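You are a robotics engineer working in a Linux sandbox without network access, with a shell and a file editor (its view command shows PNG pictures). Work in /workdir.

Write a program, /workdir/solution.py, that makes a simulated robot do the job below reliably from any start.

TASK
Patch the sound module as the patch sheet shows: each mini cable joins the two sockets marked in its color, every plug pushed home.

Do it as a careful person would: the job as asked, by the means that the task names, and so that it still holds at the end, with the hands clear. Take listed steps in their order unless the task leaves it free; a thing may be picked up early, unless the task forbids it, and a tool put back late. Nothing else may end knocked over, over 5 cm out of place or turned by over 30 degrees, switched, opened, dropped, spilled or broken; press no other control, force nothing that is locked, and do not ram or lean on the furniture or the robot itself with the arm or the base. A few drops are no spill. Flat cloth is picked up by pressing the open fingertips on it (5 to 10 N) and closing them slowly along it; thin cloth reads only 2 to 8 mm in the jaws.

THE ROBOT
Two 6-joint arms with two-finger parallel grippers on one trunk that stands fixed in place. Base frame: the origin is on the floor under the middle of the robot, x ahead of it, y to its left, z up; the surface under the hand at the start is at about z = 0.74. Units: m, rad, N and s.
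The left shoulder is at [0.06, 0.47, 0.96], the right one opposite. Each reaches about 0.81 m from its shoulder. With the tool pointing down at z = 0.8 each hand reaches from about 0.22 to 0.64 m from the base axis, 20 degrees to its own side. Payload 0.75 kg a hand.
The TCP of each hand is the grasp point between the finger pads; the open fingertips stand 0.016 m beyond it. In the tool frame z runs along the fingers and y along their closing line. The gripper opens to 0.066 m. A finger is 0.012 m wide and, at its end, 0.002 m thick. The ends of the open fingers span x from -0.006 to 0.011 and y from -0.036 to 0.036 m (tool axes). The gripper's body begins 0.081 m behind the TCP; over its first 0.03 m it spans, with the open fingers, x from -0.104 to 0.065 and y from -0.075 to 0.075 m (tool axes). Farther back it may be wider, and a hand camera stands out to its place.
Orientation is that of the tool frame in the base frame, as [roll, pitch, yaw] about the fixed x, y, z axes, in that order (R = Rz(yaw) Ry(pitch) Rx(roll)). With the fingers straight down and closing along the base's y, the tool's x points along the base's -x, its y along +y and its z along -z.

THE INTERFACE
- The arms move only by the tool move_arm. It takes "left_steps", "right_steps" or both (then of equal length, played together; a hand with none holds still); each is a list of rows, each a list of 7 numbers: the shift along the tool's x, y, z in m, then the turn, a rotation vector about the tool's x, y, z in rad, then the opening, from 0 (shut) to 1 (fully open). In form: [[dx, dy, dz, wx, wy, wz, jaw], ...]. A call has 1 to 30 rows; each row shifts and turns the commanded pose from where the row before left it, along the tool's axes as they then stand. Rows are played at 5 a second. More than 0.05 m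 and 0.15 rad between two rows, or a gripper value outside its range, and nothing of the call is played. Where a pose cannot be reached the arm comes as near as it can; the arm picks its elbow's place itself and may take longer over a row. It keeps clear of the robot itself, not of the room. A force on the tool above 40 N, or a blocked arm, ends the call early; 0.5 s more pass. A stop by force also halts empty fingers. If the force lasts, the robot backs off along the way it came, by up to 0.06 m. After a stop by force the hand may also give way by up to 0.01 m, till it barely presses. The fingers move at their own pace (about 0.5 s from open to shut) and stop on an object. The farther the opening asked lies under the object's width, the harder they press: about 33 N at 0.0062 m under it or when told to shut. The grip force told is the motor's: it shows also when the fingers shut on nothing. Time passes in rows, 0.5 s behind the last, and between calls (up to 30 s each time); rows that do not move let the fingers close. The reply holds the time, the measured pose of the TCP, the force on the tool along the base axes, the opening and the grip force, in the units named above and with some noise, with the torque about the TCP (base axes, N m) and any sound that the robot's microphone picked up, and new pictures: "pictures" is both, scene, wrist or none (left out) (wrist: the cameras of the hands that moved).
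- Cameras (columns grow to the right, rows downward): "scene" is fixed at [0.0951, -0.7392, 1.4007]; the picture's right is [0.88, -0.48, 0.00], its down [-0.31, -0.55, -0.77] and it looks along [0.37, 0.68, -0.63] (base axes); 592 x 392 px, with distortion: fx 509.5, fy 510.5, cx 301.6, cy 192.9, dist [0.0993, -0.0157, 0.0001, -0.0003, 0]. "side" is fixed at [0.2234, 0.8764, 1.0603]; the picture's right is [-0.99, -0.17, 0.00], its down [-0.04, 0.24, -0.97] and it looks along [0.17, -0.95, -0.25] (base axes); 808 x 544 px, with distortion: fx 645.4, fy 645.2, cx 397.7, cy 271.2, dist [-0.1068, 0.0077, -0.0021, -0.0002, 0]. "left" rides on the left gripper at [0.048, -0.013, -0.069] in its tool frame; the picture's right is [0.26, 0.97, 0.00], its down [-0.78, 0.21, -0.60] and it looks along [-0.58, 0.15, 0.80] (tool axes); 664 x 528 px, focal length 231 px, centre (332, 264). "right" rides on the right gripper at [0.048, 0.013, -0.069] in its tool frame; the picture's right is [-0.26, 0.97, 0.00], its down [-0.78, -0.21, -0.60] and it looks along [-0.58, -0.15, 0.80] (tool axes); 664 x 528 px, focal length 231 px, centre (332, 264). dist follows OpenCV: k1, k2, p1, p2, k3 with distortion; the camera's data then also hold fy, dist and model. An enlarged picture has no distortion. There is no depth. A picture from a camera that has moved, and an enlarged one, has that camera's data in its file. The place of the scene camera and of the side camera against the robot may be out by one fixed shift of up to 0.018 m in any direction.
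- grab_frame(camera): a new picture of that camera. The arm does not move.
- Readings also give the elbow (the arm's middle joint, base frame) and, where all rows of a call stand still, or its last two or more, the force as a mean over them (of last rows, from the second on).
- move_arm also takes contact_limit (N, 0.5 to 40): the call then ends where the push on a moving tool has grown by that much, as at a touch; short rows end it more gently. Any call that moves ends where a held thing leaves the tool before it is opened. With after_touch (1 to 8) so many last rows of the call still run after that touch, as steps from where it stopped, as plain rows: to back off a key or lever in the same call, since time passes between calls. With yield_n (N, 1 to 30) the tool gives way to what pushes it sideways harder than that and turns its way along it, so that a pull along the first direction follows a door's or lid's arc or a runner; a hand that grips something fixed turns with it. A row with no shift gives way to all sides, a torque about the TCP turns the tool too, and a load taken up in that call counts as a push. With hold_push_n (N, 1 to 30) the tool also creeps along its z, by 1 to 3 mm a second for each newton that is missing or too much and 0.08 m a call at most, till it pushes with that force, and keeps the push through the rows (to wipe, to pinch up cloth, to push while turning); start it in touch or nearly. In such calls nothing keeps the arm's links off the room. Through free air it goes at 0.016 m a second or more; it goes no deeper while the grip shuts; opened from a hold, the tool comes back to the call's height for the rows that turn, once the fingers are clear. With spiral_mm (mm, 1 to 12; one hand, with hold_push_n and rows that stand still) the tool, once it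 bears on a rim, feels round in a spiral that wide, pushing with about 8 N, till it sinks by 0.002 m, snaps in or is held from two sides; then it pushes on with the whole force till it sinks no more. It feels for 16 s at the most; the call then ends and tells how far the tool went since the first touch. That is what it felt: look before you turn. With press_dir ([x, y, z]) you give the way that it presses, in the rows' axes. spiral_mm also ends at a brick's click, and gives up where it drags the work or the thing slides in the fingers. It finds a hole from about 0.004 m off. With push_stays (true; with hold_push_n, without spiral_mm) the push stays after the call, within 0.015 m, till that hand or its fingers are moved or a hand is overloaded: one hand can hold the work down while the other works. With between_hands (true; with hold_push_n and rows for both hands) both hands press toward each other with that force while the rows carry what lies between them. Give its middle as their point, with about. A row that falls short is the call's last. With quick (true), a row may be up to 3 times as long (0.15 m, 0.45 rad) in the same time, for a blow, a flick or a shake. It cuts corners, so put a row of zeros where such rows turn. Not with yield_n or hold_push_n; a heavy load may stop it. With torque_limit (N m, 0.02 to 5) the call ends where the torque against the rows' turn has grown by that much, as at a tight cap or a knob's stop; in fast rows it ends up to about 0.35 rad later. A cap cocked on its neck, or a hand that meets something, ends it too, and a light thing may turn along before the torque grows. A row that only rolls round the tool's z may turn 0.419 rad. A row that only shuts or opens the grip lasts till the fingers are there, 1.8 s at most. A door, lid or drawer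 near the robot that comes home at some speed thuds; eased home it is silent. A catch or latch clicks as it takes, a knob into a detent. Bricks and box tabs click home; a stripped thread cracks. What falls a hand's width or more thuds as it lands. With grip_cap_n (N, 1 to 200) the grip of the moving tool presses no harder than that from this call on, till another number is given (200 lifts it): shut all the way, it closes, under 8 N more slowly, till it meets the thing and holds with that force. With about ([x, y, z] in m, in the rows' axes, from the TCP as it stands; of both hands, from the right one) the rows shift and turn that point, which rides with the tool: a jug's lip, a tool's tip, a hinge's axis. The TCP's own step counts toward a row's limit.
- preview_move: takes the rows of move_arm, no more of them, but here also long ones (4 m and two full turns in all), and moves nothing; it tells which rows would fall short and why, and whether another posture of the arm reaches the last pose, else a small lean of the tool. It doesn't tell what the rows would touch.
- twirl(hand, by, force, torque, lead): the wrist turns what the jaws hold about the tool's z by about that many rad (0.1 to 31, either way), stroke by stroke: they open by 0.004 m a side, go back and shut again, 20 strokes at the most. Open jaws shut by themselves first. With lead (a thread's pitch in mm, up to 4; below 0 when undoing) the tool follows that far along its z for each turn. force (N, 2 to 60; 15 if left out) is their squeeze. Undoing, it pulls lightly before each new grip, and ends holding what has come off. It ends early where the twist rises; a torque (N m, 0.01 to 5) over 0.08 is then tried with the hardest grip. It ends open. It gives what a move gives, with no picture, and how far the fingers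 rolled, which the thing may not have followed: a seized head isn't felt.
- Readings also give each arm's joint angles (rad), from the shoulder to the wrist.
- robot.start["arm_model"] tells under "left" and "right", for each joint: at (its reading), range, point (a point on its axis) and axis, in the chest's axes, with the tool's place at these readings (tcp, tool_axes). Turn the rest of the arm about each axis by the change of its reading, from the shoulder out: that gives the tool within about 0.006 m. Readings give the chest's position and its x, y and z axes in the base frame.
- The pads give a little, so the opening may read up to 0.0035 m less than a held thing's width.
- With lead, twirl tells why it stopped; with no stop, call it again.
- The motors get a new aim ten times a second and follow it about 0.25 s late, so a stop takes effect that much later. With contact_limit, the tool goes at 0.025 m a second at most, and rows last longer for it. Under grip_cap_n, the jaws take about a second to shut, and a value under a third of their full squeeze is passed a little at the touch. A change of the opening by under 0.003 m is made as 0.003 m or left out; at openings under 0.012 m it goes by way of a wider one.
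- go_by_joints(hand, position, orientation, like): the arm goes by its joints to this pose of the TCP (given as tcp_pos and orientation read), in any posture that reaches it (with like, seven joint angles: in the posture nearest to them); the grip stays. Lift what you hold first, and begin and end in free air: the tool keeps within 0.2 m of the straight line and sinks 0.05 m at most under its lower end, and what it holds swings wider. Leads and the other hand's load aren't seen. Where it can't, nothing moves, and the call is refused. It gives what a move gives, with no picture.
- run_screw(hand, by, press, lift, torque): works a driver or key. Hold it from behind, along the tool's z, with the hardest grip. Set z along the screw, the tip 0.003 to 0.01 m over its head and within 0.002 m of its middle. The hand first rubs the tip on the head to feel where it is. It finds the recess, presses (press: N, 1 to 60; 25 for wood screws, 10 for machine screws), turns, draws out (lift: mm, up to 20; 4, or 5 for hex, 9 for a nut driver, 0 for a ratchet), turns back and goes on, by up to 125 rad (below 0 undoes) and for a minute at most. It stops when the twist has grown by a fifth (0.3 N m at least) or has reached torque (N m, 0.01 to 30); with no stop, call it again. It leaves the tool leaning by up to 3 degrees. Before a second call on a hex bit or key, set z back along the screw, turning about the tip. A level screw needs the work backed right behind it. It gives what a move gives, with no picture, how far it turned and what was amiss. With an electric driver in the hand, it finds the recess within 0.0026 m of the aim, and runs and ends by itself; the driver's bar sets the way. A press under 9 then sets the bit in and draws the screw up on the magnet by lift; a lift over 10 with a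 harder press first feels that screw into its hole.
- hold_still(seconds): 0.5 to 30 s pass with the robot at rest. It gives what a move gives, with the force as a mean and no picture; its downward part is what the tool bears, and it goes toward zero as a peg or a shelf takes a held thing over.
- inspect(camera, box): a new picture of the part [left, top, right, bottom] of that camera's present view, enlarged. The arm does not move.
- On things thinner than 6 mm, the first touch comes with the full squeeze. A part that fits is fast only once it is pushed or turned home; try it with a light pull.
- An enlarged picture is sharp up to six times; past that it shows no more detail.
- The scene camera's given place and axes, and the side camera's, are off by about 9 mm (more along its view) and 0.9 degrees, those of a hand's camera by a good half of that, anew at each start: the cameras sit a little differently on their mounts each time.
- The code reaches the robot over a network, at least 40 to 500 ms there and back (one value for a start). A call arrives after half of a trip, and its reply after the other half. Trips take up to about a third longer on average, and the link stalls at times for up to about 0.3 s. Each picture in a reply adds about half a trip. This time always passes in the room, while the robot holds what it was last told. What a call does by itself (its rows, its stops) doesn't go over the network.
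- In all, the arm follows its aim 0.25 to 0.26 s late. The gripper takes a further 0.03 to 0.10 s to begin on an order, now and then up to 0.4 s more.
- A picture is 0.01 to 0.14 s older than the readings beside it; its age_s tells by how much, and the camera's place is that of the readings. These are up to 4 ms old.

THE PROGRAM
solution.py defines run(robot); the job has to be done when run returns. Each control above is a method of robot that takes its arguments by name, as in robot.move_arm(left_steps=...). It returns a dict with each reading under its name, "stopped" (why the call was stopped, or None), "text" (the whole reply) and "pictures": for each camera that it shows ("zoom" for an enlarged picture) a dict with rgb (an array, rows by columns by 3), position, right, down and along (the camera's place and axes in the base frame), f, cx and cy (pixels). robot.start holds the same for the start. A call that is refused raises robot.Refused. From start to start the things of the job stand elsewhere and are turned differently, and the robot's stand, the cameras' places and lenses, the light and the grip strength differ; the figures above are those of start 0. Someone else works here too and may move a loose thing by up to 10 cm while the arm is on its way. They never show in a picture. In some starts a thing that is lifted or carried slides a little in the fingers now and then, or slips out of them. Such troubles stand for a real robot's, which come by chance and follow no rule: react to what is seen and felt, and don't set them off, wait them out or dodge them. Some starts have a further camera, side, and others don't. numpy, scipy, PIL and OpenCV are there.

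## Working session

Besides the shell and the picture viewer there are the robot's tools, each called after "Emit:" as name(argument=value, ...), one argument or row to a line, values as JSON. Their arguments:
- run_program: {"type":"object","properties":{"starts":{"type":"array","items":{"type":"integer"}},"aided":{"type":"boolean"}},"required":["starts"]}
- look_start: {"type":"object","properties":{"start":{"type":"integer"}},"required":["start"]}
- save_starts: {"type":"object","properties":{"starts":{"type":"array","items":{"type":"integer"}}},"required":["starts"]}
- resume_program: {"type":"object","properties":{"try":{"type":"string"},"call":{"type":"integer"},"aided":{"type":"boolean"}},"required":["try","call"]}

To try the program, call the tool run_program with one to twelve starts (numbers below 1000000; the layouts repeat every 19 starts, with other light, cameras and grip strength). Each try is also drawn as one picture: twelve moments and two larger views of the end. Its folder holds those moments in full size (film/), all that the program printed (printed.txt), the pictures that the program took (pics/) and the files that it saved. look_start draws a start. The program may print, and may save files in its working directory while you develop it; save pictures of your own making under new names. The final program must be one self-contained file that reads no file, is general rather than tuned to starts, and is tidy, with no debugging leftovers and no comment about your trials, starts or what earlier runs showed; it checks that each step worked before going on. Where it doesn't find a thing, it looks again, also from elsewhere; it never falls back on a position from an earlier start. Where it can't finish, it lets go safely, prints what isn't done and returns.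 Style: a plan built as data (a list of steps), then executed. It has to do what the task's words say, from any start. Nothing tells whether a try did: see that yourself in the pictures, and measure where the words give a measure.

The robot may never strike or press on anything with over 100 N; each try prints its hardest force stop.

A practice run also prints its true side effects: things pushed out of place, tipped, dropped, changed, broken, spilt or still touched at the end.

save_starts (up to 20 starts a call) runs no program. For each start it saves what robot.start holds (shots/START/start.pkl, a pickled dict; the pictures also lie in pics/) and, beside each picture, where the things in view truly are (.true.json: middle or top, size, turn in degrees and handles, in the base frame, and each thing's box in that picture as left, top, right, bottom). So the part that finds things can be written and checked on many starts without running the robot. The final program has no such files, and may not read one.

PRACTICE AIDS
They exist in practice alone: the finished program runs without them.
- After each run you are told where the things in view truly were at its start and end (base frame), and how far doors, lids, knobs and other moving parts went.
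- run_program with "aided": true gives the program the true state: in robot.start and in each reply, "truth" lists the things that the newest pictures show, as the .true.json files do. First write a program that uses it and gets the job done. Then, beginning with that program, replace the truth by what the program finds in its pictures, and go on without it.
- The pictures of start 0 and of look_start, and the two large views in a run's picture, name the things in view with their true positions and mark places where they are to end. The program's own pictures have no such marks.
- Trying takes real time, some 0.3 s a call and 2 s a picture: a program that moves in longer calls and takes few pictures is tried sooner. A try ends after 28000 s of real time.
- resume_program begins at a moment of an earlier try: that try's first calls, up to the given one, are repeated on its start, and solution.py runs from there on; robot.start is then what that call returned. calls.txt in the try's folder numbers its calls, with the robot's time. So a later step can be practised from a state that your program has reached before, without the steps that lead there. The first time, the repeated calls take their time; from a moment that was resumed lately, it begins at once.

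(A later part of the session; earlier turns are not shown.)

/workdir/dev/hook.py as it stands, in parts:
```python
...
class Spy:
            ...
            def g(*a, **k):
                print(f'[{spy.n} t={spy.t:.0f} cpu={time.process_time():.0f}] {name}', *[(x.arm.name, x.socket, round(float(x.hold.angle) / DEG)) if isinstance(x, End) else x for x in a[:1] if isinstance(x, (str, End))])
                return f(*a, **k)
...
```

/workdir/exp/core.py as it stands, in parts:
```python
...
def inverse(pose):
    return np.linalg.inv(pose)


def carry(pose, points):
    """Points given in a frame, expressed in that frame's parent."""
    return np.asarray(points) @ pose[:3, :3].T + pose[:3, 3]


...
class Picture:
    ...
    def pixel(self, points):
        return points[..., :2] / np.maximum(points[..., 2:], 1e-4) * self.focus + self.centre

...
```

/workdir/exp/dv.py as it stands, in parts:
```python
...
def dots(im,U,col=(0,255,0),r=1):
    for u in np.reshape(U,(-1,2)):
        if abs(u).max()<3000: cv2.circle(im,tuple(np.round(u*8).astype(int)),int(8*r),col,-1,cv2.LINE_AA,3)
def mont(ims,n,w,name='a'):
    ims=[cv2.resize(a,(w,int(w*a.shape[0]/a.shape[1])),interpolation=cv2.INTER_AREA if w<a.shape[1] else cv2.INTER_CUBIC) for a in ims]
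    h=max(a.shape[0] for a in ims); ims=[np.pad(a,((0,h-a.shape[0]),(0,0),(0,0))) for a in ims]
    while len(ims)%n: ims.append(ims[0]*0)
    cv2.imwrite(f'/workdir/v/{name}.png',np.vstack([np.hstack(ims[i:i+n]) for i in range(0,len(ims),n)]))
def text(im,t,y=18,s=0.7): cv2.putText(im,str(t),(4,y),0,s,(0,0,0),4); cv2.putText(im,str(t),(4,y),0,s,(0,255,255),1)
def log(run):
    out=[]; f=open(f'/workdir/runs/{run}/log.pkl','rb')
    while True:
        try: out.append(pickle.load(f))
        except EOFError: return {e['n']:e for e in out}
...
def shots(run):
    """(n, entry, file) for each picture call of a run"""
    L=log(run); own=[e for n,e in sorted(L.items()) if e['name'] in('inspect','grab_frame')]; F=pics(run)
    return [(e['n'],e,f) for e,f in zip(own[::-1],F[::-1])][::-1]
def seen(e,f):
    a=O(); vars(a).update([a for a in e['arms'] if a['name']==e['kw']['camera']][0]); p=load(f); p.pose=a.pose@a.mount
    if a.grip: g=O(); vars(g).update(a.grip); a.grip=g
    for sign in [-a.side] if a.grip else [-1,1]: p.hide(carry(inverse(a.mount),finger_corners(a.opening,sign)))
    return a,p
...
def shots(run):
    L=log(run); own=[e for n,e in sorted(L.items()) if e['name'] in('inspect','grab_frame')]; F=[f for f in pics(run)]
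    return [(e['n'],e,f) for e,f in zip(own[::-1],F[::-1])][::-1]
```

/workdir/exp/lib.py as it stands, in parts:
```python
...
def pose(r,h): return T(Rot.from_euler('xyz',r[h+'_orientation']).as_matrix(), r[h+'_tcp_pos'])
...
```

```bash
cd /workdir && for s in 0 2; do echo == $s; cut -c1-170 runs/024_start$s/out.txt | head -150; done
```

```text
== 0
[8 t=8 cpu=3] pick green
   pick [1.92, inf, 0.53, inf] left [0.473 0.232 0.743] 90.0 0.027
   home [-0.8  3.9 61.5] 0.0 [-0.99  0.14  0.09] False [ 5.9 -3.8 -1. ]
   home [-2.9 -0.3 13.7] 0.0 [-0.99  0.14  0.06] False [ 2.1 -0.9  1.9]
   STOPPED 15 stopped in row 1 (left hand): the force on the tool changed by as much as was asked; the commanded pose now lies on the row's line, as far along as the tool
   home [-4.6 -0.7  2.5] 0.0 [-0.98  0.17  0.04] True [ 5.6 -2.8  4.3]
   STOPPED 17 stopped in row 1 (left hand): the force on the tool changed by as much as was asked; the commanded pose now lies on the row's line, as far along as the tool
   home [-4.3 -0.8  3.4] 0.0 [-0.97  0.13  0.21] True [ 4.  -2.5  6.3]
   STOPPED 19 stopped in row 1 (left hand): the force on the tool changed by as much as was asked; the commanded pose now lies on the row's line, as far along as the tool
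   home [-4.8 -0.7  3.7] 0.0 [-0.97  0.13  0.18] True [ 3.7 -2.8  6.1]
   STOPPED 21 stopped in row 1 (left hand): the force on the tool changed by as much as was asked; the commanded pose now lies on the row's line, as far along as the tool
   home [-3.1 -0.8  3.3] 0.0 [-0.96  0.12  0.26] True [ 3.4 -2.3  6.2]
   shut 0.0095 [ 5.9 -2.9 -2.1]
[27 t=31 cpu=4] take_hanging
   grip 0.78 [  4.1  -3.7 -21.6] [110.4 169. ]
   approach -10 20 0.033 [ 1.28  0.1   1.59 -0.77  0.91  0.65] [0.4   0.02  0.973] [ 0. -0. -1.]
   approach -30 -10 0.046 [ 1.    0.12  1.69 -0.61  0.6   1.14] [ 0.422 -0.046  0.983] [-0.03  0.06 -1.  ]
   not seen 0.025
   home [27.9 32.4 23.6] 5.6 [ 0.02  0.22 -0.98] False [-0.2  0.8  2.5]
   not seen 0.025
   home [-13.3  10.5  44.7] 0.5 [ 0.    0.28 -0.96] False [ 0.2 -0.8  1.4]
   home [-4.2 -7.4 23.9] 5.0 [ 0.09  0.27 -0.96] False [-2.  -4.  -0.7]
   home [-6.9 -0.1 -6.2] 6.5 [-0.04  0.26 -0.96] False [0.8 0.2 2.4]
   home [ 7.2 -6.1  3. ] 1.7 [ 0.01  0.24 -0.97] False [-1.  -0.4 -2.4]
   home [-3.2 -4.3  2. ] 2.7 [ 0.02  0.26 -0.96] False [2.5 6.1 0.5]
   home [-0.5 -4.1 -3.9] 4.7 [ 0.06  0.24 -0.97] False [ 2.2  5.3 -0.1]
   home [-3.1 -4.8 -2.3] 0.1 [ 0.07  0.23 -0.97] False [ 3.3  7.2 -0.3]
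   home [ 1.5 -5.2 -2.6] 0.1 [ 0.07  0.24 -0.97] False [ 2.6  5.7 -1. ]
   shut 0.005 [ 1.5  4.5 -0.8]
green: the right hand did not get the green plug alone
[55 t=56 cpu=5] recover green
   grip 0.85 [  3.9  -4.9 -20.7] [114.1 179.3]
[59 t=59 cpu=5] take_hanging
   grip 0.89 [  3.7  -4.6 -21. ] [ 115.3 -179.6]
   approach 10 -20 0.033 [ 0.65  0.1   1.59  0.77  0.91 -0.65] [0.4   0.02  0.973] [ 0. -0. -1.]
   approach 10 -20 0.043 [ 0.72  0.33  1.3   0.66  1.09 -0.37] [ 0.38  -0.01   0.996] [-0.2  -0.12 -0.97]
   home [-2.4 -1.8 41.5] 10.2 [-0.25 -0.27 -0.93] False [-4.2 -5.1 -2.3]
   home [-0.3 -0.  18. ] 0.8 [-0.26 -0.29 -0.92] False [-6.5 -6.2 -3. ]
   home [-2.8  2.  -2.7] 1.4 [-0.26 -0.3  -0.92] False [0.6 1.  1.6]
   home [-1.5  1.7 -2.6] 2.4 [-0.28 -0.32 -0.91] False [-6.5 -6.7 -2.4]
   home [-0.9  1.8 -3.7] 1.6 [-0.28 -0.32 -0.91] False [-6.6 -5.6 -3.2]
   home [ 0.2 -1.7  2.4] 0.6 [-0.26 -0.31 -0.91] False [-4.1 -2.9 -2.8]
   shut 0.0097 [0.9 0.6 0.1]
   grip 0.81 [  0.3  -1.5 -31.6] [44.2  4. ]
[77 t=76 cpu=6] take_hanging
   grip 0.93 [  3.5  -4.2 -21.4] [114.2 179.3]
   not seen 0.07
   not seen 0.06
   not seen 0.11
green: the green plug is not where it was expected
[90 t=96 cpu=7] recover green
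   grip 0.77 [ -0.1  -2.6 -31.8] [48.3  3.7]
[92 t=96 cpu=7] take_hanging
   grip 0.68 [  0.   -2.2 -32. ] [43.9  2.7]
   approach 10 -20 0.033 [-1.28  0.1   1.58  0.77  0.91 -0.65] [ 0.4   -0.02   0.973] [ 0. -0. -1.]
   not seen 0.07
   not seen 0.06
   approach 10 20 0.035 [-0.84  0.29  1.06 -0.27  0.97 -0.22] [ 0.42  -0.023  1.101] [-0.1  -0.01 -1.  ]
   not seen 0.025
   home [ 22.1 -13.6   0.1] 3.6 [ 0.01  0.04 -1.  ] False [-4.9  5.3 -3.7]
   home [14.8 -2.5  1.6] 4.6 [-0.02 -0.02 -1.  ] False [ 5.1 -5.9  2.3]
   home [13.6 -5.1 -6.9] 8.3 [-0.15  0.04 -0.99] False [ 4.3 -5.6  3.3]
   home [ 3.  -2.7 -2.8] 1.8 [-0.18  0.05 -0.98] False [-3.7  5.5 -3.4]
   home [2.1 0.1 0.9] 1.6 [-0.17  0.05 -0.98] False [ 4.3 -4.6  3. ]
   shut 0.0094 [ 1.8 -1.7 -0.9]
   grip 0.94 [ -0.7   1.2 -36.4] [49.   5.8]
[115 t=126 cpu=8] plug_in ('right', (1, 2), 48)
   panel [ 5.4 -8.4 -1.7] 339 0.85
   grip 0.9 [  0.5  -1.2 -30.7] [43.   4.4]
   pin [ 1.   0.4 14.6] [0.2 0.3] 150 0.85 [-3.8 -6.2  1.9]
   grip 0.94 [  0.2  -1.8 -31. ] [42.9  1.6]
   pin [-0.4  0.  -0.6] [ 0.5 -2.3] 152 0.79 [-7.1 -9.   7.9]
   grip 0.87 [  0.1  -1.8 -31. ] [43.8  1.2]
   pin [-1.3  0.2 -1.2] [-0.4 -0.9] 154 0.79 [ 3.4  7.3 -0.8]
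   grip 0.97 [  0.2  -1.5 -30.6] [46.5  1.5]
   pin [-1.5 -0.4  6.5] [-1.4 -0.7] 166 0.86 [ 3.6  6.7 -2.8]
    try [ 0.8  0.2 -0. ]
      aim [3.3 2. ] 6.5 [  0.   15.6   0.  -40.  -13.4  41.5]
   grip 0.97 [ -0.1  -2.8 -31.2] [46.5  1.8]
   pin [ 1.8  3.8 10.6] [-0.8  0.5] 152 0.86 [ 2.2  1.5 -2. ]
      aim [ 0.6 -1.5] 10.6 [ 0.  16.9  0.  -7.7  8.5 29.2]
   grip 0.94 [  0.1  -1.7 -30.7] [48.2  2. ]
   pin [ 1.9  3.5 11.6] [-1.9  0.8] 147 0.84 [ 3.2  6.6 -2.4]
      aim [ 0.7 -0.9] 11.6 [ 0.  18.9 -0.  -9.1  5.7 29.2]
   grip 0.97 [  0.1  -2.1 -30.9] [46.4  1.6]
   pin [ 3.2  3.3 13.2] [-1.7  1.7] 144 0.84 [ 4.2  5.8 -2.5]
      aim [-0.4 -0.4] 12.8 [ 0.  20.1  0.   3.9  4.7 17. ]
      peck [ -0.2  20.9   1.1 -15.6  -4.5  12.2] [  0.2  35.   -1.1  15.8   9.5 -10.4]
   grip 0.94 [  0.1  -1.9 -30.6] [47.6  1.8]
   pin [1.6 0.7 0.2] [-2.3  0.6] 161 0.86 [-1.8 -1.9  9.7]
    try [ 3.1  0.6 -0. ]
      aim [ 1.5 -0. ] 0.2 [  0.    2.5   0.  -19.5  -1.2  19.9]
   grip 0.97 [  0.1  -1.7 -30.5] [47.8  1.9]
   pin [2.9 2.1 9.6] [-2.2  1.2] 152 0.86 [ 1.8  3.  -3.5]
      aim [1.7 0.5] 9.6 [  0.   17.8  -0.  -23.   -2.6  34.5]
   grip 0.94 [  0.1  -2.  -31.9] [37.1 -0.5]
   pin [ 7.5  5.2 15. ] [3.1 3.2] 145 0.86 [ 2.4  5.9 -2. ]
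      aim [-2.1 -1.6] 12.4 [ 0.  19.5 -0.  29.4 12.3  0.9]
   grip 1.0 [  0.2  -1.4 -30.4] [47.4  1.9]
   pin [2.9 2.4 9.8] [-0.6  3.4] 149 0.84 [ 4.2  5.  -2.6]
      aim [1.8 0.3] 9.8 [  0.   18.1  -0.  -23.6  -1.4  37. ]
   grip 0.87 [  0.1  -1.5 -30.5] [47.   1.7]
   pin [ 4.9  3.7 12.1] [-0.9  4.1] 144 0.86 [ 1.6  4.4 -2.6]
      aim [ 0.2 -0.6] 12.0 [ 0.  18.9  0.  -1.7  5.  22.6]
      peck [  0.3  19.3   0.1 -11.   -0.6   1.3] [-0.3 34.6 -0.1 11.8  5.6 -0.5]
   grip 0.97 [  0.1  -1.9 -30.7] [46.5  1.6]
   pin [3.4 0.8 0.1] [-1.2  3. ] 157 0.85 [-2.  -2.3 10.2]
    try [-1.6 -0.3  0. ]
      aim [-5. -1.] -4.9 [  0.   -7.8   0.   68.2   8.9 -62.6]
   grip 1.0 [ -0.   -2.4 -31.5] [41.7  0.7]
   pin [ 7.8  4.1 15.8] [1.5 4.7] 145 0.86 [ 1.9  4.  -3.6]
      aim [-7.  -1.2] 8.6 [  0.   13.4   0.   95.4  14.  -64.2]
   grip 0.9 [  0.1  -1.8 -30.7] [46.6  1.7]
   pin [-0.5  2.2 10.4] [-2.1  4.4] 160 0.87 [ 1.2  3.2 -2.4]
      aim [ 0.6 -0.3] 10.4 [ 0.  17.1  0.  -8.   2.8 25.3]
   grip 0.9 [  0.1  -1.7 -30.7] [45.8  1.3]
   pin [ 1.8  2.1 12.6] [-1.9  4.9] 148 0.86 [ 3.3  5.2 -1.1]
      aim [-1.4  0.2] 11.4 [ 0.  18.1  0.  16.   2.5  3.2]
   grip 0.94 [  0.1  -1.6 -30.5] [47.4  1.9]
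   pin [-0.2  1.9 11.4] [-3.2  5.7] 155 0.86 [ 3.7  5.8 -1.6]
      aim [0.4 0.1] 11.4 [ 0.  18.7  0.  -6.   0.9 23.1]
      peck [  0.5  19.6   4.5 -10.9  -5.8   8.9] [ -0.5  33.4  -4.5  14.9  10.8 -12.9]
   grip 0.87 [  0.   -2.  -31.4] [39.8  0.7]
   pin [-0.5 -0.2 -1.4] [-0.7  5.6] 163 0.8 [1.6 1.6 4.5]
    try [ 5.5  0.9 -0. ]
      aim [5.8 0.9] -1.4 [  0.    6.3   0.  -75.  -10.3  66. ]
   grip 0.87 [  0.2  -1.7 -30.7] [45.7  2.1]
   pin [0.2 2.  8.6] [-1.4  6.3] 157 0.85 [ 2.3  4.7 -3.8]
      aim [6.7 0.8] 8.6 [  0.   23.5   0.  -88.1  -8.8  95.2]
   grip 0.94 [  0.   -2.8 -31.7] [40.7  1.1]
   pin [ 9.   7.1 16.7] [2.5 8.5] 146 0.87 [ 3.6  5.7 -2.7]
      aim [-1.  -2.8] 14.7 [ 0.  22.8  0.  21.4 18.5 22.9]
   grip 0.97 [  0.   -2.5 -31.5] [41.3  0.8]
   pin [ 7.8  4.9 14.6] [2.  9.3] 147 0.86 [ 2.   3.6 -2.6]
      aim [-0.1 -1. ] 14.1 [ 0.  22.   0.   3.2  8.2 28.4]
   grip 0.87 [  0.1  -2.2 -31.5] [41.2  0.8]
   pin [ 8.1  4.4 14.7] [ 2.1 10.4] 144 0.86 [ 3.2  4.2 -2.4]
      aim [-0.4 -0.6] 14.1 [ 0.  22.   0.   6.   6.  24.6]
   grip 0.9 [ -0.1  -2.9 -31.4] [44.1  1.1]
   pin [ 7.4  4.4 13.8] [ 0.8 11.3] 147 0.87 [ 4.9  6.9 -2.1]
      aim [ 0.2 -0.6] 13.8 [ 0.  21.6  0.  -1.3  5.9 30. ]
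      peck [-0.2 22.5 -0.4 -6.7  0.5  2.2] [ 0.2 33.9  0.4 10.7  4.5 -6.2]
   grip 0.9 [  0.3  -1.  -30.8] [39.4  0.9]
   pin [6.3 0.7 0.2] [ 1.9 10.8] 141 0.8 [-4.1 -6.2  8.8]
   grip 0.9 [  0.1  -1.8 -31.8] [36.8  0.3]
   pin [ 4.  -1.4 27.2] [ 2.7 -0.1] 141 0.89 [-3.7 -7.2  1.7]
   grip 0.97 [  0.2  -1.5 -30.5] [44.3  1.9]
   pin [-0.5 -0.2  8.4] [-2.3 -0. ] 151 0.85 [-3.9 -6.9 -0.1]
    try [-4. -0.  0.]
      aim [-2.2  2. ] 7.0 [  0.   11.2   0.   19.1  -4.2 -10.4]
== 2
[8 t=9 cpu=2] pick green
   pick [1.19, inf, 0.37, inf] left [0.289 0.28  0.74 ] 90.0 0.027
   home [-1.8 -0.  62. ] 0.0 [-0.98  0.2  -0.08] False [ 0.4 -0.5  1.9]
   home [ 0.6  0.6 19.1] 0.0 [-0.98  0.19  0.01] False [ 0.2 -0.4  2. ]
   STOPPED 15 stopped in row 1 (left hand): the force on the tool changed by as much as was asked; the commanded pose now lies on the row's line, as far along as the tool
   home [1.3 0.4 3.1] 0.0 [-0.98  0.15  0.16] True [-0.1  1.4  0.7]
   shut 0.0095 [ 3.  -2.8 -2.9]
[21 t=32 cpu=3] take_hanging
   grip 0.93 [  2.7  -6.1 -28.7] [  91.3 -144.8]
   approach -10 20 0.033 [ 1.4  -0.01  1.72 -0.8   0.91  0.7 ] [0.336 0.02  0.973] [ 0. -0. -1.]
   approach 0 30 0.049 [ 1.23  0.2   1.82 -1.16  0.62  0.8 ] [ 0.364 -0.007  0.937] [ 0.04 -0.04 -1.  ]
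   home [ -9.4 -10.   29.7] 8.8 [-0.09 -0.11 -0.99] False [0.4 1.4 1.6]
   home [-3.6 -1.1 -7.3] 2.1 [-0.07 -0.1  -0.99] False [-2.4 -5.  -0.7]
   home [-1.2 -0.5 -2.9] 4.9 [-0.05 -0.08 -1.  ] False [ 1.1  0.7 -2.4]
   home [ 0.5 -1.  -0.3] 1.9 [-0.07 -0.1  -0.99] False [2.4 6.1 0. ]
   shut 0.0091 [1.2 4.9 0. ]
   grip 0.89 [  1.6   1.4 -34. ] [47.3  9. ]
[35 t=50 cpu=4] take_hanging
   grip 0.89 [  2.9  -6.3 -28.5] [  91.4 -158.1]
   approach -10 0 0.059 [-0.78  0.31  1.8  -1.96  0.62  1.57] [ 0.386 -0.066  0.989] [-0.31 -0.59 -0.75]
   not seen 0.025
   not seen 0.06
   not seen 0.11
green: the green plug is not where it was expected
[49 t=80 cpu=5] recover green
   grip 0.97 [  1.3   1.3 -33.9] [52.4  9. ]
[51 t=81 cpu=5] take_hanging
   grip 0.94 [  1.3   1.5 -33.8] [51.6  8.7]
   approach 20 -20 0.033 [-1.47  0.11  1.57  0.86  1.11 -0.86] [ 0.336 -0.02   0.973] [ 0. -0. -1.]
   not seen 0.07
   not seen 0.06
   not seen 0.11
green: the green plug is not where it was expected
[60 t=99 cpu=6] recover green
   grip 0.91 [  1.2   1.2 -34. ] [50.8  8. ]
[62 t=100 cpu=6] take_hanging
   grip 0.97 [  1.2   0.9 -34.1] [51.8  8.3]
   approach 50 -20 0.033 [-1.53  0.64  0.75  0.91  1.74 -1.02] [ 0.336 -0.02   0.973] [ 0. -0. -1.]
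   not seen 0.07
   not seen 0.06
   not seen 0.11
green: the green plug is not where it was expected
[71 t=115 cpu=7] recover green
   grip 0.62 [  1.5   2.  -37.5] [28.3  0.1]
[73 t=116 cpu=7] take_hanging
   grip 0 [  1.3   0.9 -37.8] [31.9  0.6]
   approach -50 -30 0.051 [-0.71 -0.05  1.83 -0.91  0.83  1.91] [ 0.336 -0.02   0.973] [ 0. -0. -1.]
   not seen 0.07
   not seen 0.06
   not seen 0.11
green: the green plug is not where it was expected
[83 t=136 cpu=8] recover green
   grip 0.74 [  1.7   3.3 -34.6] [36.5  1.5]
[85 t=137 cpu=8] finish
[85 t=137 cpu=8] lay_down
Not done: the green cable is not patched.
Not done: the yellow cable is not patched.
Not done: the red cable is not patched.
Not done: the purple cable is not patched.
Not done: the blue cable is not patched.
Not done: the orange cable is not patched.
```

```bash
cd /workdir && for s in 0 1 3; do echo == $s; cut -c1-120 runs/024_start$s/out.txt | grep -v -E "^   grip|aim \[|home \[|STOPPED" | awk '/peck/{getline n; print "     PECK ->" n; next} /^   pin/{next} {print}' | sed -n "$([ $s = 0 ] && echo 24 || echo 1),200p"; done
```

```text
== 0
   not seen 0.07
   not seen 0.06
   approach 10 20 0.035 [-0.84  0.29  1.06 -0.27  0.97 -0.22] [ 0.42  -0.023  1.101] [-0.1  -0.01 -1.  ]
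   not seen 0.025
   shut 0.0094 [ 1.8 -1.7 -0.9]
[115 t=126 cpu=8] plug_in ('right', (1, 2), 48)
   panel [ 5.4 -8.4 -1.7] 339 0.85
    try [ 0.8  0.2 -0. ]
     PECK ->   pin [1.6 0.7 0.2] [-2.3  0.6] 161 0.86 [-1.8 -1.9  9.7]
    try [ 3.1  0.6 -0. ]
     PECK ->   pin [3.4 0.8 0.1] [-1.2  3. ] 157 0.85 [-2.  -2.3 10.2]
    try [-1.6 -0.3  0. ]
     PECK ->   pin [-0.5 -0.2 -1.4] [-0.7  5.6] 163 0.8 [1.6 1.6 4.5]
    try [ 5.5  0.9 -0. ]
     PECK ->   pin [6.3 0.7 0.2] [ 1.9 10.8] 141 0.8 [-4.1 -6.2  8.8]
    try [-4. -0.  0.]
     PECK ->   pin [-0.9  0.1 -2.7] [-4.9  1. ] 160 0.84 [ -5.4 -10.5   5.9]
    try [ 2.  -0.1 -0. ]
     PECK ->   pin [3.3 2.8 0.3] [-3.8  6.2] 156 0.78 [-6.1 -8.5  7. ]
    try [-0.4  0.1  0. ]
     PECK ->   pin [-0.1 -0.9 -0.7] [-1.6  8.9] 189 0.8 [-2.2 -3.7  4.7]
green: the green plug did not find its socket
[215 t=208 cpu=17] recover green
[221 t=213 cpu=18] plug_in ('right', (1, 2), 48)
   panel [ 3.6 -8.8 -3.4] 307 0.88
    try [ 0.8  0.1 -0. ]
     PECK ->   pin [1.  1.7 0.3] [-3.4  0.3] 155 0.86 [-4.4 -7.   7.6]
    try [ 3.2  0.4 -0. ]
     PECK ->   pin [3.5 0.9 0.6] [-1.4  3. ] 146 0.82 [-1.7 -0.7  6.2]
    try [-1.6 -0.1  0. ]
     PECK ->   pin [-0.9 -0.  -2.2] [-4.6  5.1] 158 0.8 [-1.8 -3.1  4.9]
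    try [ 5.6  0.2 -0. ]
     PECK ->   pin [ 5.8 -0.3  0.1] [-0.8  7. ] 151 0.83 [-4.9 -7.   7.8]
    try [-4.   0.3  0. ]
     PECK ->   pin [-4.9  0.7 -0.9] [-3.4  1.8] 171 0.79 [-4.9 -4.8  7.5]
    try [ 2.  -0.2 -0. ]
     PECK ->   pin [ 2.9 -1.5 -0.1] [-0.3  6.6] 174 0.82 [-5.6 -7.4  8. ]
    try [-0.4  0.1  0. ]
     PECK ->   pin [ 0.1  0.1 -1.3] [-2.  10.8] 182 0.78 [-0.5  2.2  6.1]
green: the green plug did not find its socket
[303 t=279 cpu=25] recover green
[309 t=284 cpu=25] finish
[309 t=284 cpu=25] lay_down
Not done: the green cable is not patched.
Not done: the yellow cable is not patched.
Not done: the red cable is not patched.
Not done: the purple cable is not patched.
Not done: the blue cable is not patched.
Not done: the orange cable is not patched.
== 1
[8 t=9 cpu=2] pick green
   pick [0.67, 5.4, 4.66, 8.74] left [0.333 0.117 0.736] 90.0 0.027
   shut 0.0095 [ 1.1 -1.8 -2.4]
[23 t=29 cpu=3] take_hanging
   approach -10 20 0.033 [ 1.45 -0.04  1.76 -0.81  0.91  0.71] [0.313 0.02  0.973] [ 0. -0. -1.]
   approach 10 -20 0.045 [ 0.83  0.21  1.73  1.01  0.74 -0.86] [0.318 0.018 0.95 ] [-0.08  0.03 -1.  ]
   shut 0.0095 [-0.9  0.4  0.2]
[37 t=43 cpu=4] take_hanging
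   approach 40 10 0.034 [-1.22  0.08  1.71  0.43  0.65 -1.21] [ 0.292 -0.015  0.983] [-0.22 -0.15 -0.96]
   shut 0.0095 [ 0.6 -2.5 -0.1]
[54 t=64 cpu=5] plug_in ('right', (1, 2), 48)
   panel [  1.   -1.4 -10.4] 265 0.88
    try [ 0.8 -0.  -0. ]
     PECK ->   pin [ 0.7 -0.  -3.4] [-4.7  3.9] 160 0.82 [-0.8 -1.3  3.8]
   HEARD 72 heard: snap
   push 30 None True [-3.3 -4.2  1.9]
[75 t=88 cpu=6] plug_in ('left', (1, 1), 48)
   panel [ -0.8 -13.9   8. ] 337 0.88
    try [ 0.8 -0.3 -0. ]
     PECK ->   pin [ 1.  -1.4  0. ] [-2.5 -1.1] 146 0.78 [-2.5  3.6 10. ]
    try [ 3.1 -0.9 -0. ]
     PECK ->   pin [ 3.8 -0.3  0.3] [-3.4 -2. ] 137 0.8 [-2.3  3.2  9.3]
    try [-1.5  0.4  0. ]
     PECK ->   pin [-0.7 -0.1 -3.3] [-4.4 -5.1] 144 0.81 [-2.5  5.6  9.2]
   HEARD 116 heard: snap
   push 30 None True [-4.6  8.2  6.6]
[119 t=125 cpu=10] pick yellow
   pick [0.37, inf, 0.39, inf] left [0.299 0.3   0.74 ] 90.0 0.027
   shut 0.0095 [ 0.3 -1.3 -2.9]
[132 t=143 cpu=11] take_hanging
   approach -10 20 0.033 [ 1.45 -0.04  1.76 -0.81  0.91  0.71] [0.313 0.02  0.973] [ 0. -0. -1.]
   approach -10 30 0.043 [ 1.32  0.27  1.67 -0.98  0.8   0.77] [0.331 0.012 0.934] [-0.05 -0.04 -1.  ]
   shut 0.0095 [ 1.5  5.6 -0.2]
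[148 t=159 cpu=12] take_hanging
   approach 10 -10 0.012 [-1.24  0.58  0.83  0.43  1.22 -0.24] [ 0.352 -0.079  1.002] [-0.04  0.25 -0.97]
   not seen 0.025
yellow: the left hand cannot go straight there
[160 t=180 cpu=13] recover yellow
[162 t=182 cpu=13] take_hanging
   approach -40 30 0.051 [-0.58  0.52  1.01 -0.95  1.65  0.91] [ 0.313 -0.02   0.973] [ 0. -0. -1.]
   not seen 0.07
   not seen 0.06
   not seen 0.11
yellow: the yellow plug is not where it was expected
[171 t=195 cpu=13] recover yellow
[173 t=195 cpu=13] take_hanging
   approach -10 20 0.033 [-0.74 -0.04  1.76 -0.81  0.91  0.71] [ 0.313 -0.02   0.973] [ 0. -0. -1.]
   not seen 0.07
   not seen 0.06
   not seen 0.11
yellow: the yellow plug is not where it was expected
[182 t=206 cpu=14] recover yellow
[184 t=207 cpu=14] take_hanging
   approach 20 -30 0.051 [-1.58  0.17  1.54  0.96  1.24 -0.85] [ 0.313 -0.02   0.973] [ 0. -0. -1.]
   not seen 0.07
   not seen 0.06
   approach 30 10 0.037 [-1.41  0.65  0.79  0.89  1.7  -0.6 ] [0.331 0.02  1.022] [ 0.15  0.74 -0.66]
yellow: the left hand cannot go straight there
[198 t=223 cpu=15] recover yellow
[200 t=224 cpu=15] finish
[200 t=224 cpu=15] lay_down
Not done: the yellow cable is not patched.
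Not done: the red cable is not patched.
Not done: the purple cable is not patched.
Not done: the blue cable is not patched.
Not done: the orange cable is not patched.
== 3
[8 t=8 cpu=2] pick green
   pick [0.77, inf, 3.85, inf] left [0.474 0.266 0.734] 90.0 0.027
   shut 0.0095 [ 2.8 -1.4 -2.5]
[21 t=26 cpu=3] take_hanging
   approach 0 20 0.033 [ 1.12  0.08  1.6  -0.6   0.73  0.35] [0.44  0.02  0.973] [ 0. -0. -1.]
   approach 0 -10 0.038 [ 0.76  0.31  1.29  0.55  0.74 -0.23] [0.444 0.024 1.037] [-0.14  0.15 -0.98]
   shut 0.0093 [1.6 1.4 0.2]
[35 t=40 cpu=4] take_hanging
   approach 20 -10 0.044 [-1.17  0.6   0.94  0.89  1.22 -0.56] [ 0.464 -0.006  1.009] [ 0.17  0.33 -0.93]
   shut 0.0093 [-2.1  4.8  0.2]
[52 t=62 cpu=5] plug_in ('right', (1, 2), 48)
   panel [-11.9  11.6  -3.2] 302 0.87
    try [ 0.6  0.5 -0. ]
     PECK ->   pin [-1.9 -1.9 -0.8] [-2.5 -1.3] 146 0.77 [-4.5 -7.7 10.5]
    try [ 2.5  2.  -0. ]
     PECK ->   pin [-3.8 -3.5 -0.8] [-4.6 -1.5] 150 0.78 [-5.1 -4.3 10.4]
    try [-1.2 -1.   0. ]
     PECK ->   pin [-5.6 -6.3 -0.6] [-6.1 -2.6] 157 0.78 [-4.9 -7.1  9.8]
    try [ 4.3  3.5 -0. ]
     PECK ->   pin [-7.7 -9.6 -0.8] [-7.4 -4. ] 163 0.79 [-2.4 -5.3 10.5]
    try [-3.1 -2.5  0. ]
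     PECK ->   pin [-2.5 -2.6 -0.3] [-0.4 -0.8] 166 0.81 [-3.4 -4.3  6.9]
    try [ 1.6  1.2 -0. ]
     PECK ->   pin [ 3.3  1.7 -0. ] [0.6 0.5] 162 0.8 [-4.3 -5.8  8.6]
    try [-0.3 -0.2  0. ]
     PECK ->   pin [ 0.7 -0.  -1.2] [-1.4 -0.7] 162 0.79 [ 1.2 -1.7  5.6]
green: the green plug did not find its socket
[138 t=135 cpu=12] recover green
[144 t=140 cpu=12] plug_in ('right', (1, 2), 48)
   panel [-12.6  13.8  -2.6] 268 0.94
    try [ 0.7  0.3 -0. ]
     PECK ->   pin [ 0.5  2.2 -0.2] [-0.9  2.9] 153 0.78 [-5.3 -9.   8.1]
    try [ 3.   1.2 -0. ]
     PECK ->   pin [ 3.   1.7 -0.3] [-2.9  5. ] 158 0.79 [-3.8 -5.1  6.9]
    try [-1.5 -0.5  0. ]
     PECK ->   pin [-1.6 -0.3 -0.8] [-5.7  5.9] 168 0.8 [-0.8 -4.3  5.5]
    try [ 5.4  1.6 -0. ]
     PECK ->   pin [ 5.3  1.2 -0.4] [1.4 2.2] 162 0.82 [-0.3 -3.9  5.2]
    try [-3.9 -1.   0. ]
     PECK ->   pin [-5.3 -1.  -0.1] [-1.5  3.5] 178 0.83 [-4.7 -8.4  7.8]
    try [ 1.9  0.5 -0. ]
     PECK ->   pin [ 0.3  2.1 -0.1] [1.9 6.1] 179 0.86 [-1.1 -0.4  3.1]
    try [-0.4 -0.1  0. ]
     PECK ->   pin [-1.3 -0.  -3.3] [0.8 6.3] 182 0.86 [-4.4 -8.2  5.8]
green: the green plug did not find its socket
[218 t=195 cpu=18] recover green
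[224 t=200 cpu=18] plug_in ('right', (1, 2), 48)
   panel [-12.5  14.6  -2.1] 242 0.93
    try [ 0.7  0.3 -0. ]
     PECK ->   pin [ 1.4  0.5 -0.5] [1.4 0.1] 152 0.8 [-5.  -5.9  7.4]
    try [ 3.   1.2 -0. ]
     PECK ->   pin [4.  1.1 0.4] [2.2 1. ] 154 0.81 [0.8 0.8 7.9]
    try [-1.5 -0.6  0. ]
     PECK ->   pin [-1.6 -1.8 -0.6] [-1.2  2.2] 167 0.82 [ 0.5 -0.9  7.3]
    try [ 5.2  2.  -0. ]
     PECK ->   pin [ 5.2  1.9 -0.3] [0.2 8.3] 164 0.81 [-1.2 -3.1  8.4]
    try [-3.8 -1.2  0. ]
     PECK ->   pin [-4.3 -0.6  0. ] [-2.1  0.1] 170 0.83 [-2.7 -1.2  4.9]
    try [ 1.9  0.6 -0. ]
     PECK ->   pin [-0.2 -0.1 -3.2] [0.2 4.1] 173 0.84 [-0.4 -1.3  4.4]
    try [-0.4 -0.1  0. ]
     PECK ->   pin [-1.4 -0.5 -1.4] [-2.   7.7] 179 0.84 [-0.3 -1.3  4.3]
green: the green plug did not find its socket
[302 t=260 cpu=25] recover green
[308 t=264 cpu=25] plug_in ('right', (1, 2), 48)
   panel [-12.2  14.2  -2. ] 240 0.93
    try [ 0.7  0.3 -0. ]
     PECK ->   pin [ 0.6  0.1 -3.6] [0.2 1.5] 163 0.82 [-2.5 -5.1  4.8]
   HEARD 321 heard: snap
   push 30 None True [-11.2 -15.1   4.9]
[324 t=279 cpu=26] plug_in ('left', (1, 1), 48)
   panel [-7.7 -4.6  3.1] 265 0.84
    try [ 0.8  0.1 -0. ]
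     PECK ->   pin [-2.6 -0.9 -3.8] [ 1.1 -3.5] 122 0.76 [-0.2  1.9  7.3]
   HEARD 347 heard: snap
   push 30 None True [-7.5  4.3  5.5]
[350 t=302 cpu=28] pick yellow
   pick [0.36, inf, 0.36, inf] left [0.339 0.412 0.743] 90.0 0.027
   shut 0.0096 [ 1.6 -0.2 -4.4]
[363 t=319 cpu=29] take_hanging
   approach 0 20 0.033 [ 1.12  0.08  1.6  -0.6   0.73  0.35] [0.44  0.02  0.973] [ 0. -0. -1.]
   approach 0 -20 0.043 [ 0.73  0.32  1.49  0.56  0.6  -0.31] [ 0.461 -0.01   0.956] [-0.01 -0.04 -1.  ]
   shut 0.0096 [-2.4 -0.6 -0.1]
[385 t=339 cpu=30] take_hanging
   approach -10 -30 0.014 [-1.08  0.68  0.85  0.81  0.95  0.1 ] [ 0.514 -0.048  1.007] [ 0.21  0.33 -0.92]
yellow: the left hand cannot go straight there
[394 t=355 cpu=31] recover yellow
[396 t=356 cpu=31] finish
[396 t=356 cpu=31] lay_down
Not done: the yellow cable is not patched.
Not done: the red cable is not patched.
Not done: the purple cable is not patched.
Not done: the blue cable is not patched.
Not done: the orange cable is not patched.
```

```bash
cd /workdir && cat exp/dv.py exp/t10.py exp/fr.py; ls runs/024_start0/pics | head -100 | tr '\n' ' '
```

```text
import sys; sys.path.insert(0,'/workdir/exp')
from core import *; import json,glob,pickle,time
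np.set_printoptions(precision=4, suppress=True, linewidth=170)
def data(f):
    d=json.load(open(f[:-4]+'.json')); d['rgb']=cv2.imread(f)[:,:,::-1].copy(); return d
def load(f): return Picture(data(f))
def pics(run): return [f for f in sorted(glob.glob(f'/workdir/runs/{run}/pics/*.png')) if '/000_' not in f]
def dots(im,U,col=(0,255,0),r=1):
    for u in np.reshape(U,(-1,2)):
        if abs(u).max()<3000: cv2.circle(im,tuple(np.round(u*8).astype(int)),int(8*r),col,-1,cv2.LINE_AA,3)
def mont(ims,n,w,name='a'):
    ims=[cv2.resize(a,(w,int(w*a.shape[0]/a.shape[1])),interpolation=cv2.INTER_AREA if w<a.shape[1] else cv2.INTER_CUBIC) for a in ims]
    h=max(a.shape[0] for a in ims); ims=[np.pad(a,((0,h-a.shape[0]),(0,0),(0,0))) for a in ims]
    while len(ims)%n: ims.append(ims[0]*0)
    cv2.imwrite(f'/workdir/v/{name}.png',np.vstack([np.hstack(ims[i:i+n]) for i in range(0,len(ims),n)]))
def text(im,t,y=18,s=0.7): cv2.putText(im,str(t),(4,y),0,s,(0,0,0),4); cv2.putText(im,str(t),(4,y),0,s,(0,255,255),1)
def log(run):
    out=[]; f=open(f'/workdir/runs/{run}/log.pkl','rb')
    while True:
        try: out.append(pickle.load(f))
        except EOFError: return {e['n']:e for e in out}
def drawplug(im,p,plug,col=(0,255,0),r=1.5):
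    dots(im,p.pixel(plug_outline(plug)[0]),col,r); dots(im,p.pixel(plug[:3,3]),(255,255,0),2)
class O: pass
def shots(run):
    """(n, entry, file) for each picture call of a run"""
    L=log(run); own=[e for n,e in sorted(L.items()) if e['name'] in('inspect','grab_frame')]; F=pics(run)
    return [(e['n'],e,f) for e,f in zip(own[::-1],F[::-1])][::-1]
def seen(e,f):
    a=O(); vars(a).update([a for a in e['arms'] if a['name']==e['kw']['camera']][0]); p=load(f); p.pose=a.pose@a.mount
    if a.grip: g=O(); vars(g).update(a.grip); a.grip=g
    for sign in [-a.side] if a.grip else [-1,1]: p.hide(carry(inverse(a.mount),finger_corners(a.opening,sign)))
    return a,p
def ang(g): return np.degrees(np.arctan2(g[:2,2],g[2,2])).round(1)
def shots(run):
    L=log(run); own=[e for n,e in sorted(L.items()) if e['name'] in('inspect','grab_frame')]; F=[f for f in pics(run)]
    return [(e['n'],e,f) for e,f in zip(own[::-1],F[::-1])][::-1]
from dv import *
ims=[]
for arg in sys.argv[2:]:
    run,ns=arg.split(':'); S=shots(run)
    for n,e,f in S:
        if str(n) in ns.split(','):
            a,p=seen(e,f); im=cv2.imread(f); text(im,f'{run[-6:]} {n} {a.name}'); ims.append(im)
k=int(sys.argv[1]); mont(ims,k,1860//k)
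from dv import *
import re
def vec(t,k):
    m=re.search(k+r': (\[[^\]]*\])',t); return np.array(json.loads(m.group(1))) if m else None
def jac(a, q):
    T = a.links(q)[0]; U = a.links(q + 1e-6 * np.eye(6))[0]
    return np.c_[U[:, :3, 3] - T[:3, 3], rotation_vector(U @ inverse(T))].T / 1e-6
def moves(run,h):
    """per move of hand h: n, cmd path joints, q before, q after, tau, stopped"""
    st=pickle.load(open(f'/workdir/runs/{run}/start.pkl','rb')); a=Arm(h,st); C=a.pose.copy(); out=[]
    for n,e in sorted(log(run).items()):
        if e['name']!='move_arm' or h+'_steps' not in e['kw']: continue
        t=e['text']; q0=a.joints; path=[a.solve(C)[0]]
        for r in e['kw'][h+'_steps']: C=C@frame(rotation(r[3:6]),r[:3]); path.append(a.solve(C)[0])
        a.pose=frame(Rotation.from_euler('xyz',vec(t,h+'_orientation')).as_matrix(),vec(t,h+'_tcp_pos')); a.joints=a.solve(a.pose)[0]
        w=np.r_[vec(t,h+'_wrist_force'),vec(t,h+'_moment')]; stop='stopped in' in t
        out.append(dict(n=n,path=np.array(path),q0=q0,q=a.joints,raw=vec(t,h+'_joint angles'),tau=jac(a,a.joints).T@w,w=w,stop=stop,arm=a))
        if stop: C=a.pose.copy()
    return out
if __name__=='__main__':
    np.set_printoptions(precision=1, suppress=True, linewidth=200)
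    I=lambda v:' '.join(f'{x:4.0f}' for x in np.clip(v*1e3,-999,999))
    for m in moves(sys.argv[1],sys.argv[2]):
        if int(sys.argv[3])<=m['n']<=int(sys.argv[4]):
            print(f"{m['n']:3d} {len(m['path'])-1:2d} dcmd",I(m['path'][-1]-m['path'][0]),'| dq',I(m['q']-m['q0']),'| cmd-q',I(m['path'][-1]-m['q']),'| -tau/K',I(-m['tau']/JOINT_STIFFNESS),'STOP' if m['stop'] else '')
000_left.json 000_left.png 000_right.json 000_right.png 000_scene.json 000_scene.png 000_side.json 000_side.png 002_left.json 002_left.png 003_right.json 003_right.png 005_zoom.json 005_zoom.png 008_zoom.json 008_zoom.png 009_zoom.json 009_zoom.png 011_zoom.json 011_zoom.png 013_zoom.json 013_zoom.png 016_zoom.json 016_zoom.png 018_zoom.json 018_zoom.png 020_zoom.json 020_zoom.png 023_zoom.json 023_zoom.png 025_zoom.json 025_zoom.png 033_zoom.json 033_zoom.png 037_zoom.json 037_zoom.png 039_zoom.json 039_zoom.png 041_zoom.json 041_zoom.png 044_zoom.json 044_zoom.png 046_zoom.json 046_zoom.png 048_zoom.json 048_zoom.png 050_zoom.json 050_zoom.png 053_zoom.json 053_zoom.png 055_zoom.json 055_zoom.png 057_zoom.json 057_zoom.png 059_zoom.json 059_zoom.png 061_zoom.json 061_zoom.png 066_zoom.json 066_zoom.png 069_zoom.json 069_zoom.png 074_zoom.json 074_zoom.png 076_zoom.json 076_zoom.png 078_zoom.json 078_zoom.png 080_zoom.json 080_zoom.png 083_zoom.json 083_zoom.png 085_zoom.json 085_zoom.png 087_zoom.json 087_zoom.png 089_zoom.json 089_zoom.png 090_zoom.json 090_zoom.png 099_zoom.json 099_zoom.png 102_zoom.json 102_zoom.png 104_zoom.json 104_zoom.png 107_zoom.json 107_zoom.png 108_zoom.json 108_zoom.png 114_zoom.json 114_zoom.png 116_zoom.json 116_zoom.png 119_zoom.json 119_zoom.png 121_zoom.json 121_zoom.png 123_zoom.json 123_zoom.png 
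```

```bash
cd /workdir && cat > exp/pk.py <<'EOF'
from dv import *
# pictures after each peck (nudge with 5 rows going down), cropped round the tip
ims=[]
for run in sys.argv[2:]:
    run,_,rng=run.partition(':'); L=log(run); lo,hi=map(int,rng.split('-')) if rng else (0,9999)
    for n,e,f in shots(run):
        m=L.get(n-1)
        if not(lo<=n<=hi and m and m['name']=='move_arm'): continue
        a,p=seen(e,f); rows=m['kw'].get(a.name+'_steps')
        if not(rows and len(rows)==5 and a.grip and (a.pose[:3,:3]@np.array(rows)[:,:3].sum(0))[2]<-0.005 and a.pose[2,3]<.84): continue
        nx=L.get(n+1,e); g=[x for x in nx['arms'] if x['name']==a.name][0]['grip'] or vars(a.grip)
        im=cv2.imread(f); u=p.pixel(carry(inverse(a.mount),g['plug'][:3,3])); x,y=u.round().astype(int)
        im=cv2.getRectSubPix(im,(150,150),(float(x),float(y+15))); im=cv2.resize(im,(300,300),interpolation=cv2.INTER_CUBIC); dots(im,np.array([149.5,119.5]),(255,255,0),2); text(im,f'{run[-1]} {n}'); ims.append(im)
k=int(sys.argv[1]); mont(ims,k,1800//k)
EOF
cd exp && python3 pk.py 7 024_start0:100-215 024_start1 024_start3:138-350
```

```text
(no output)
```

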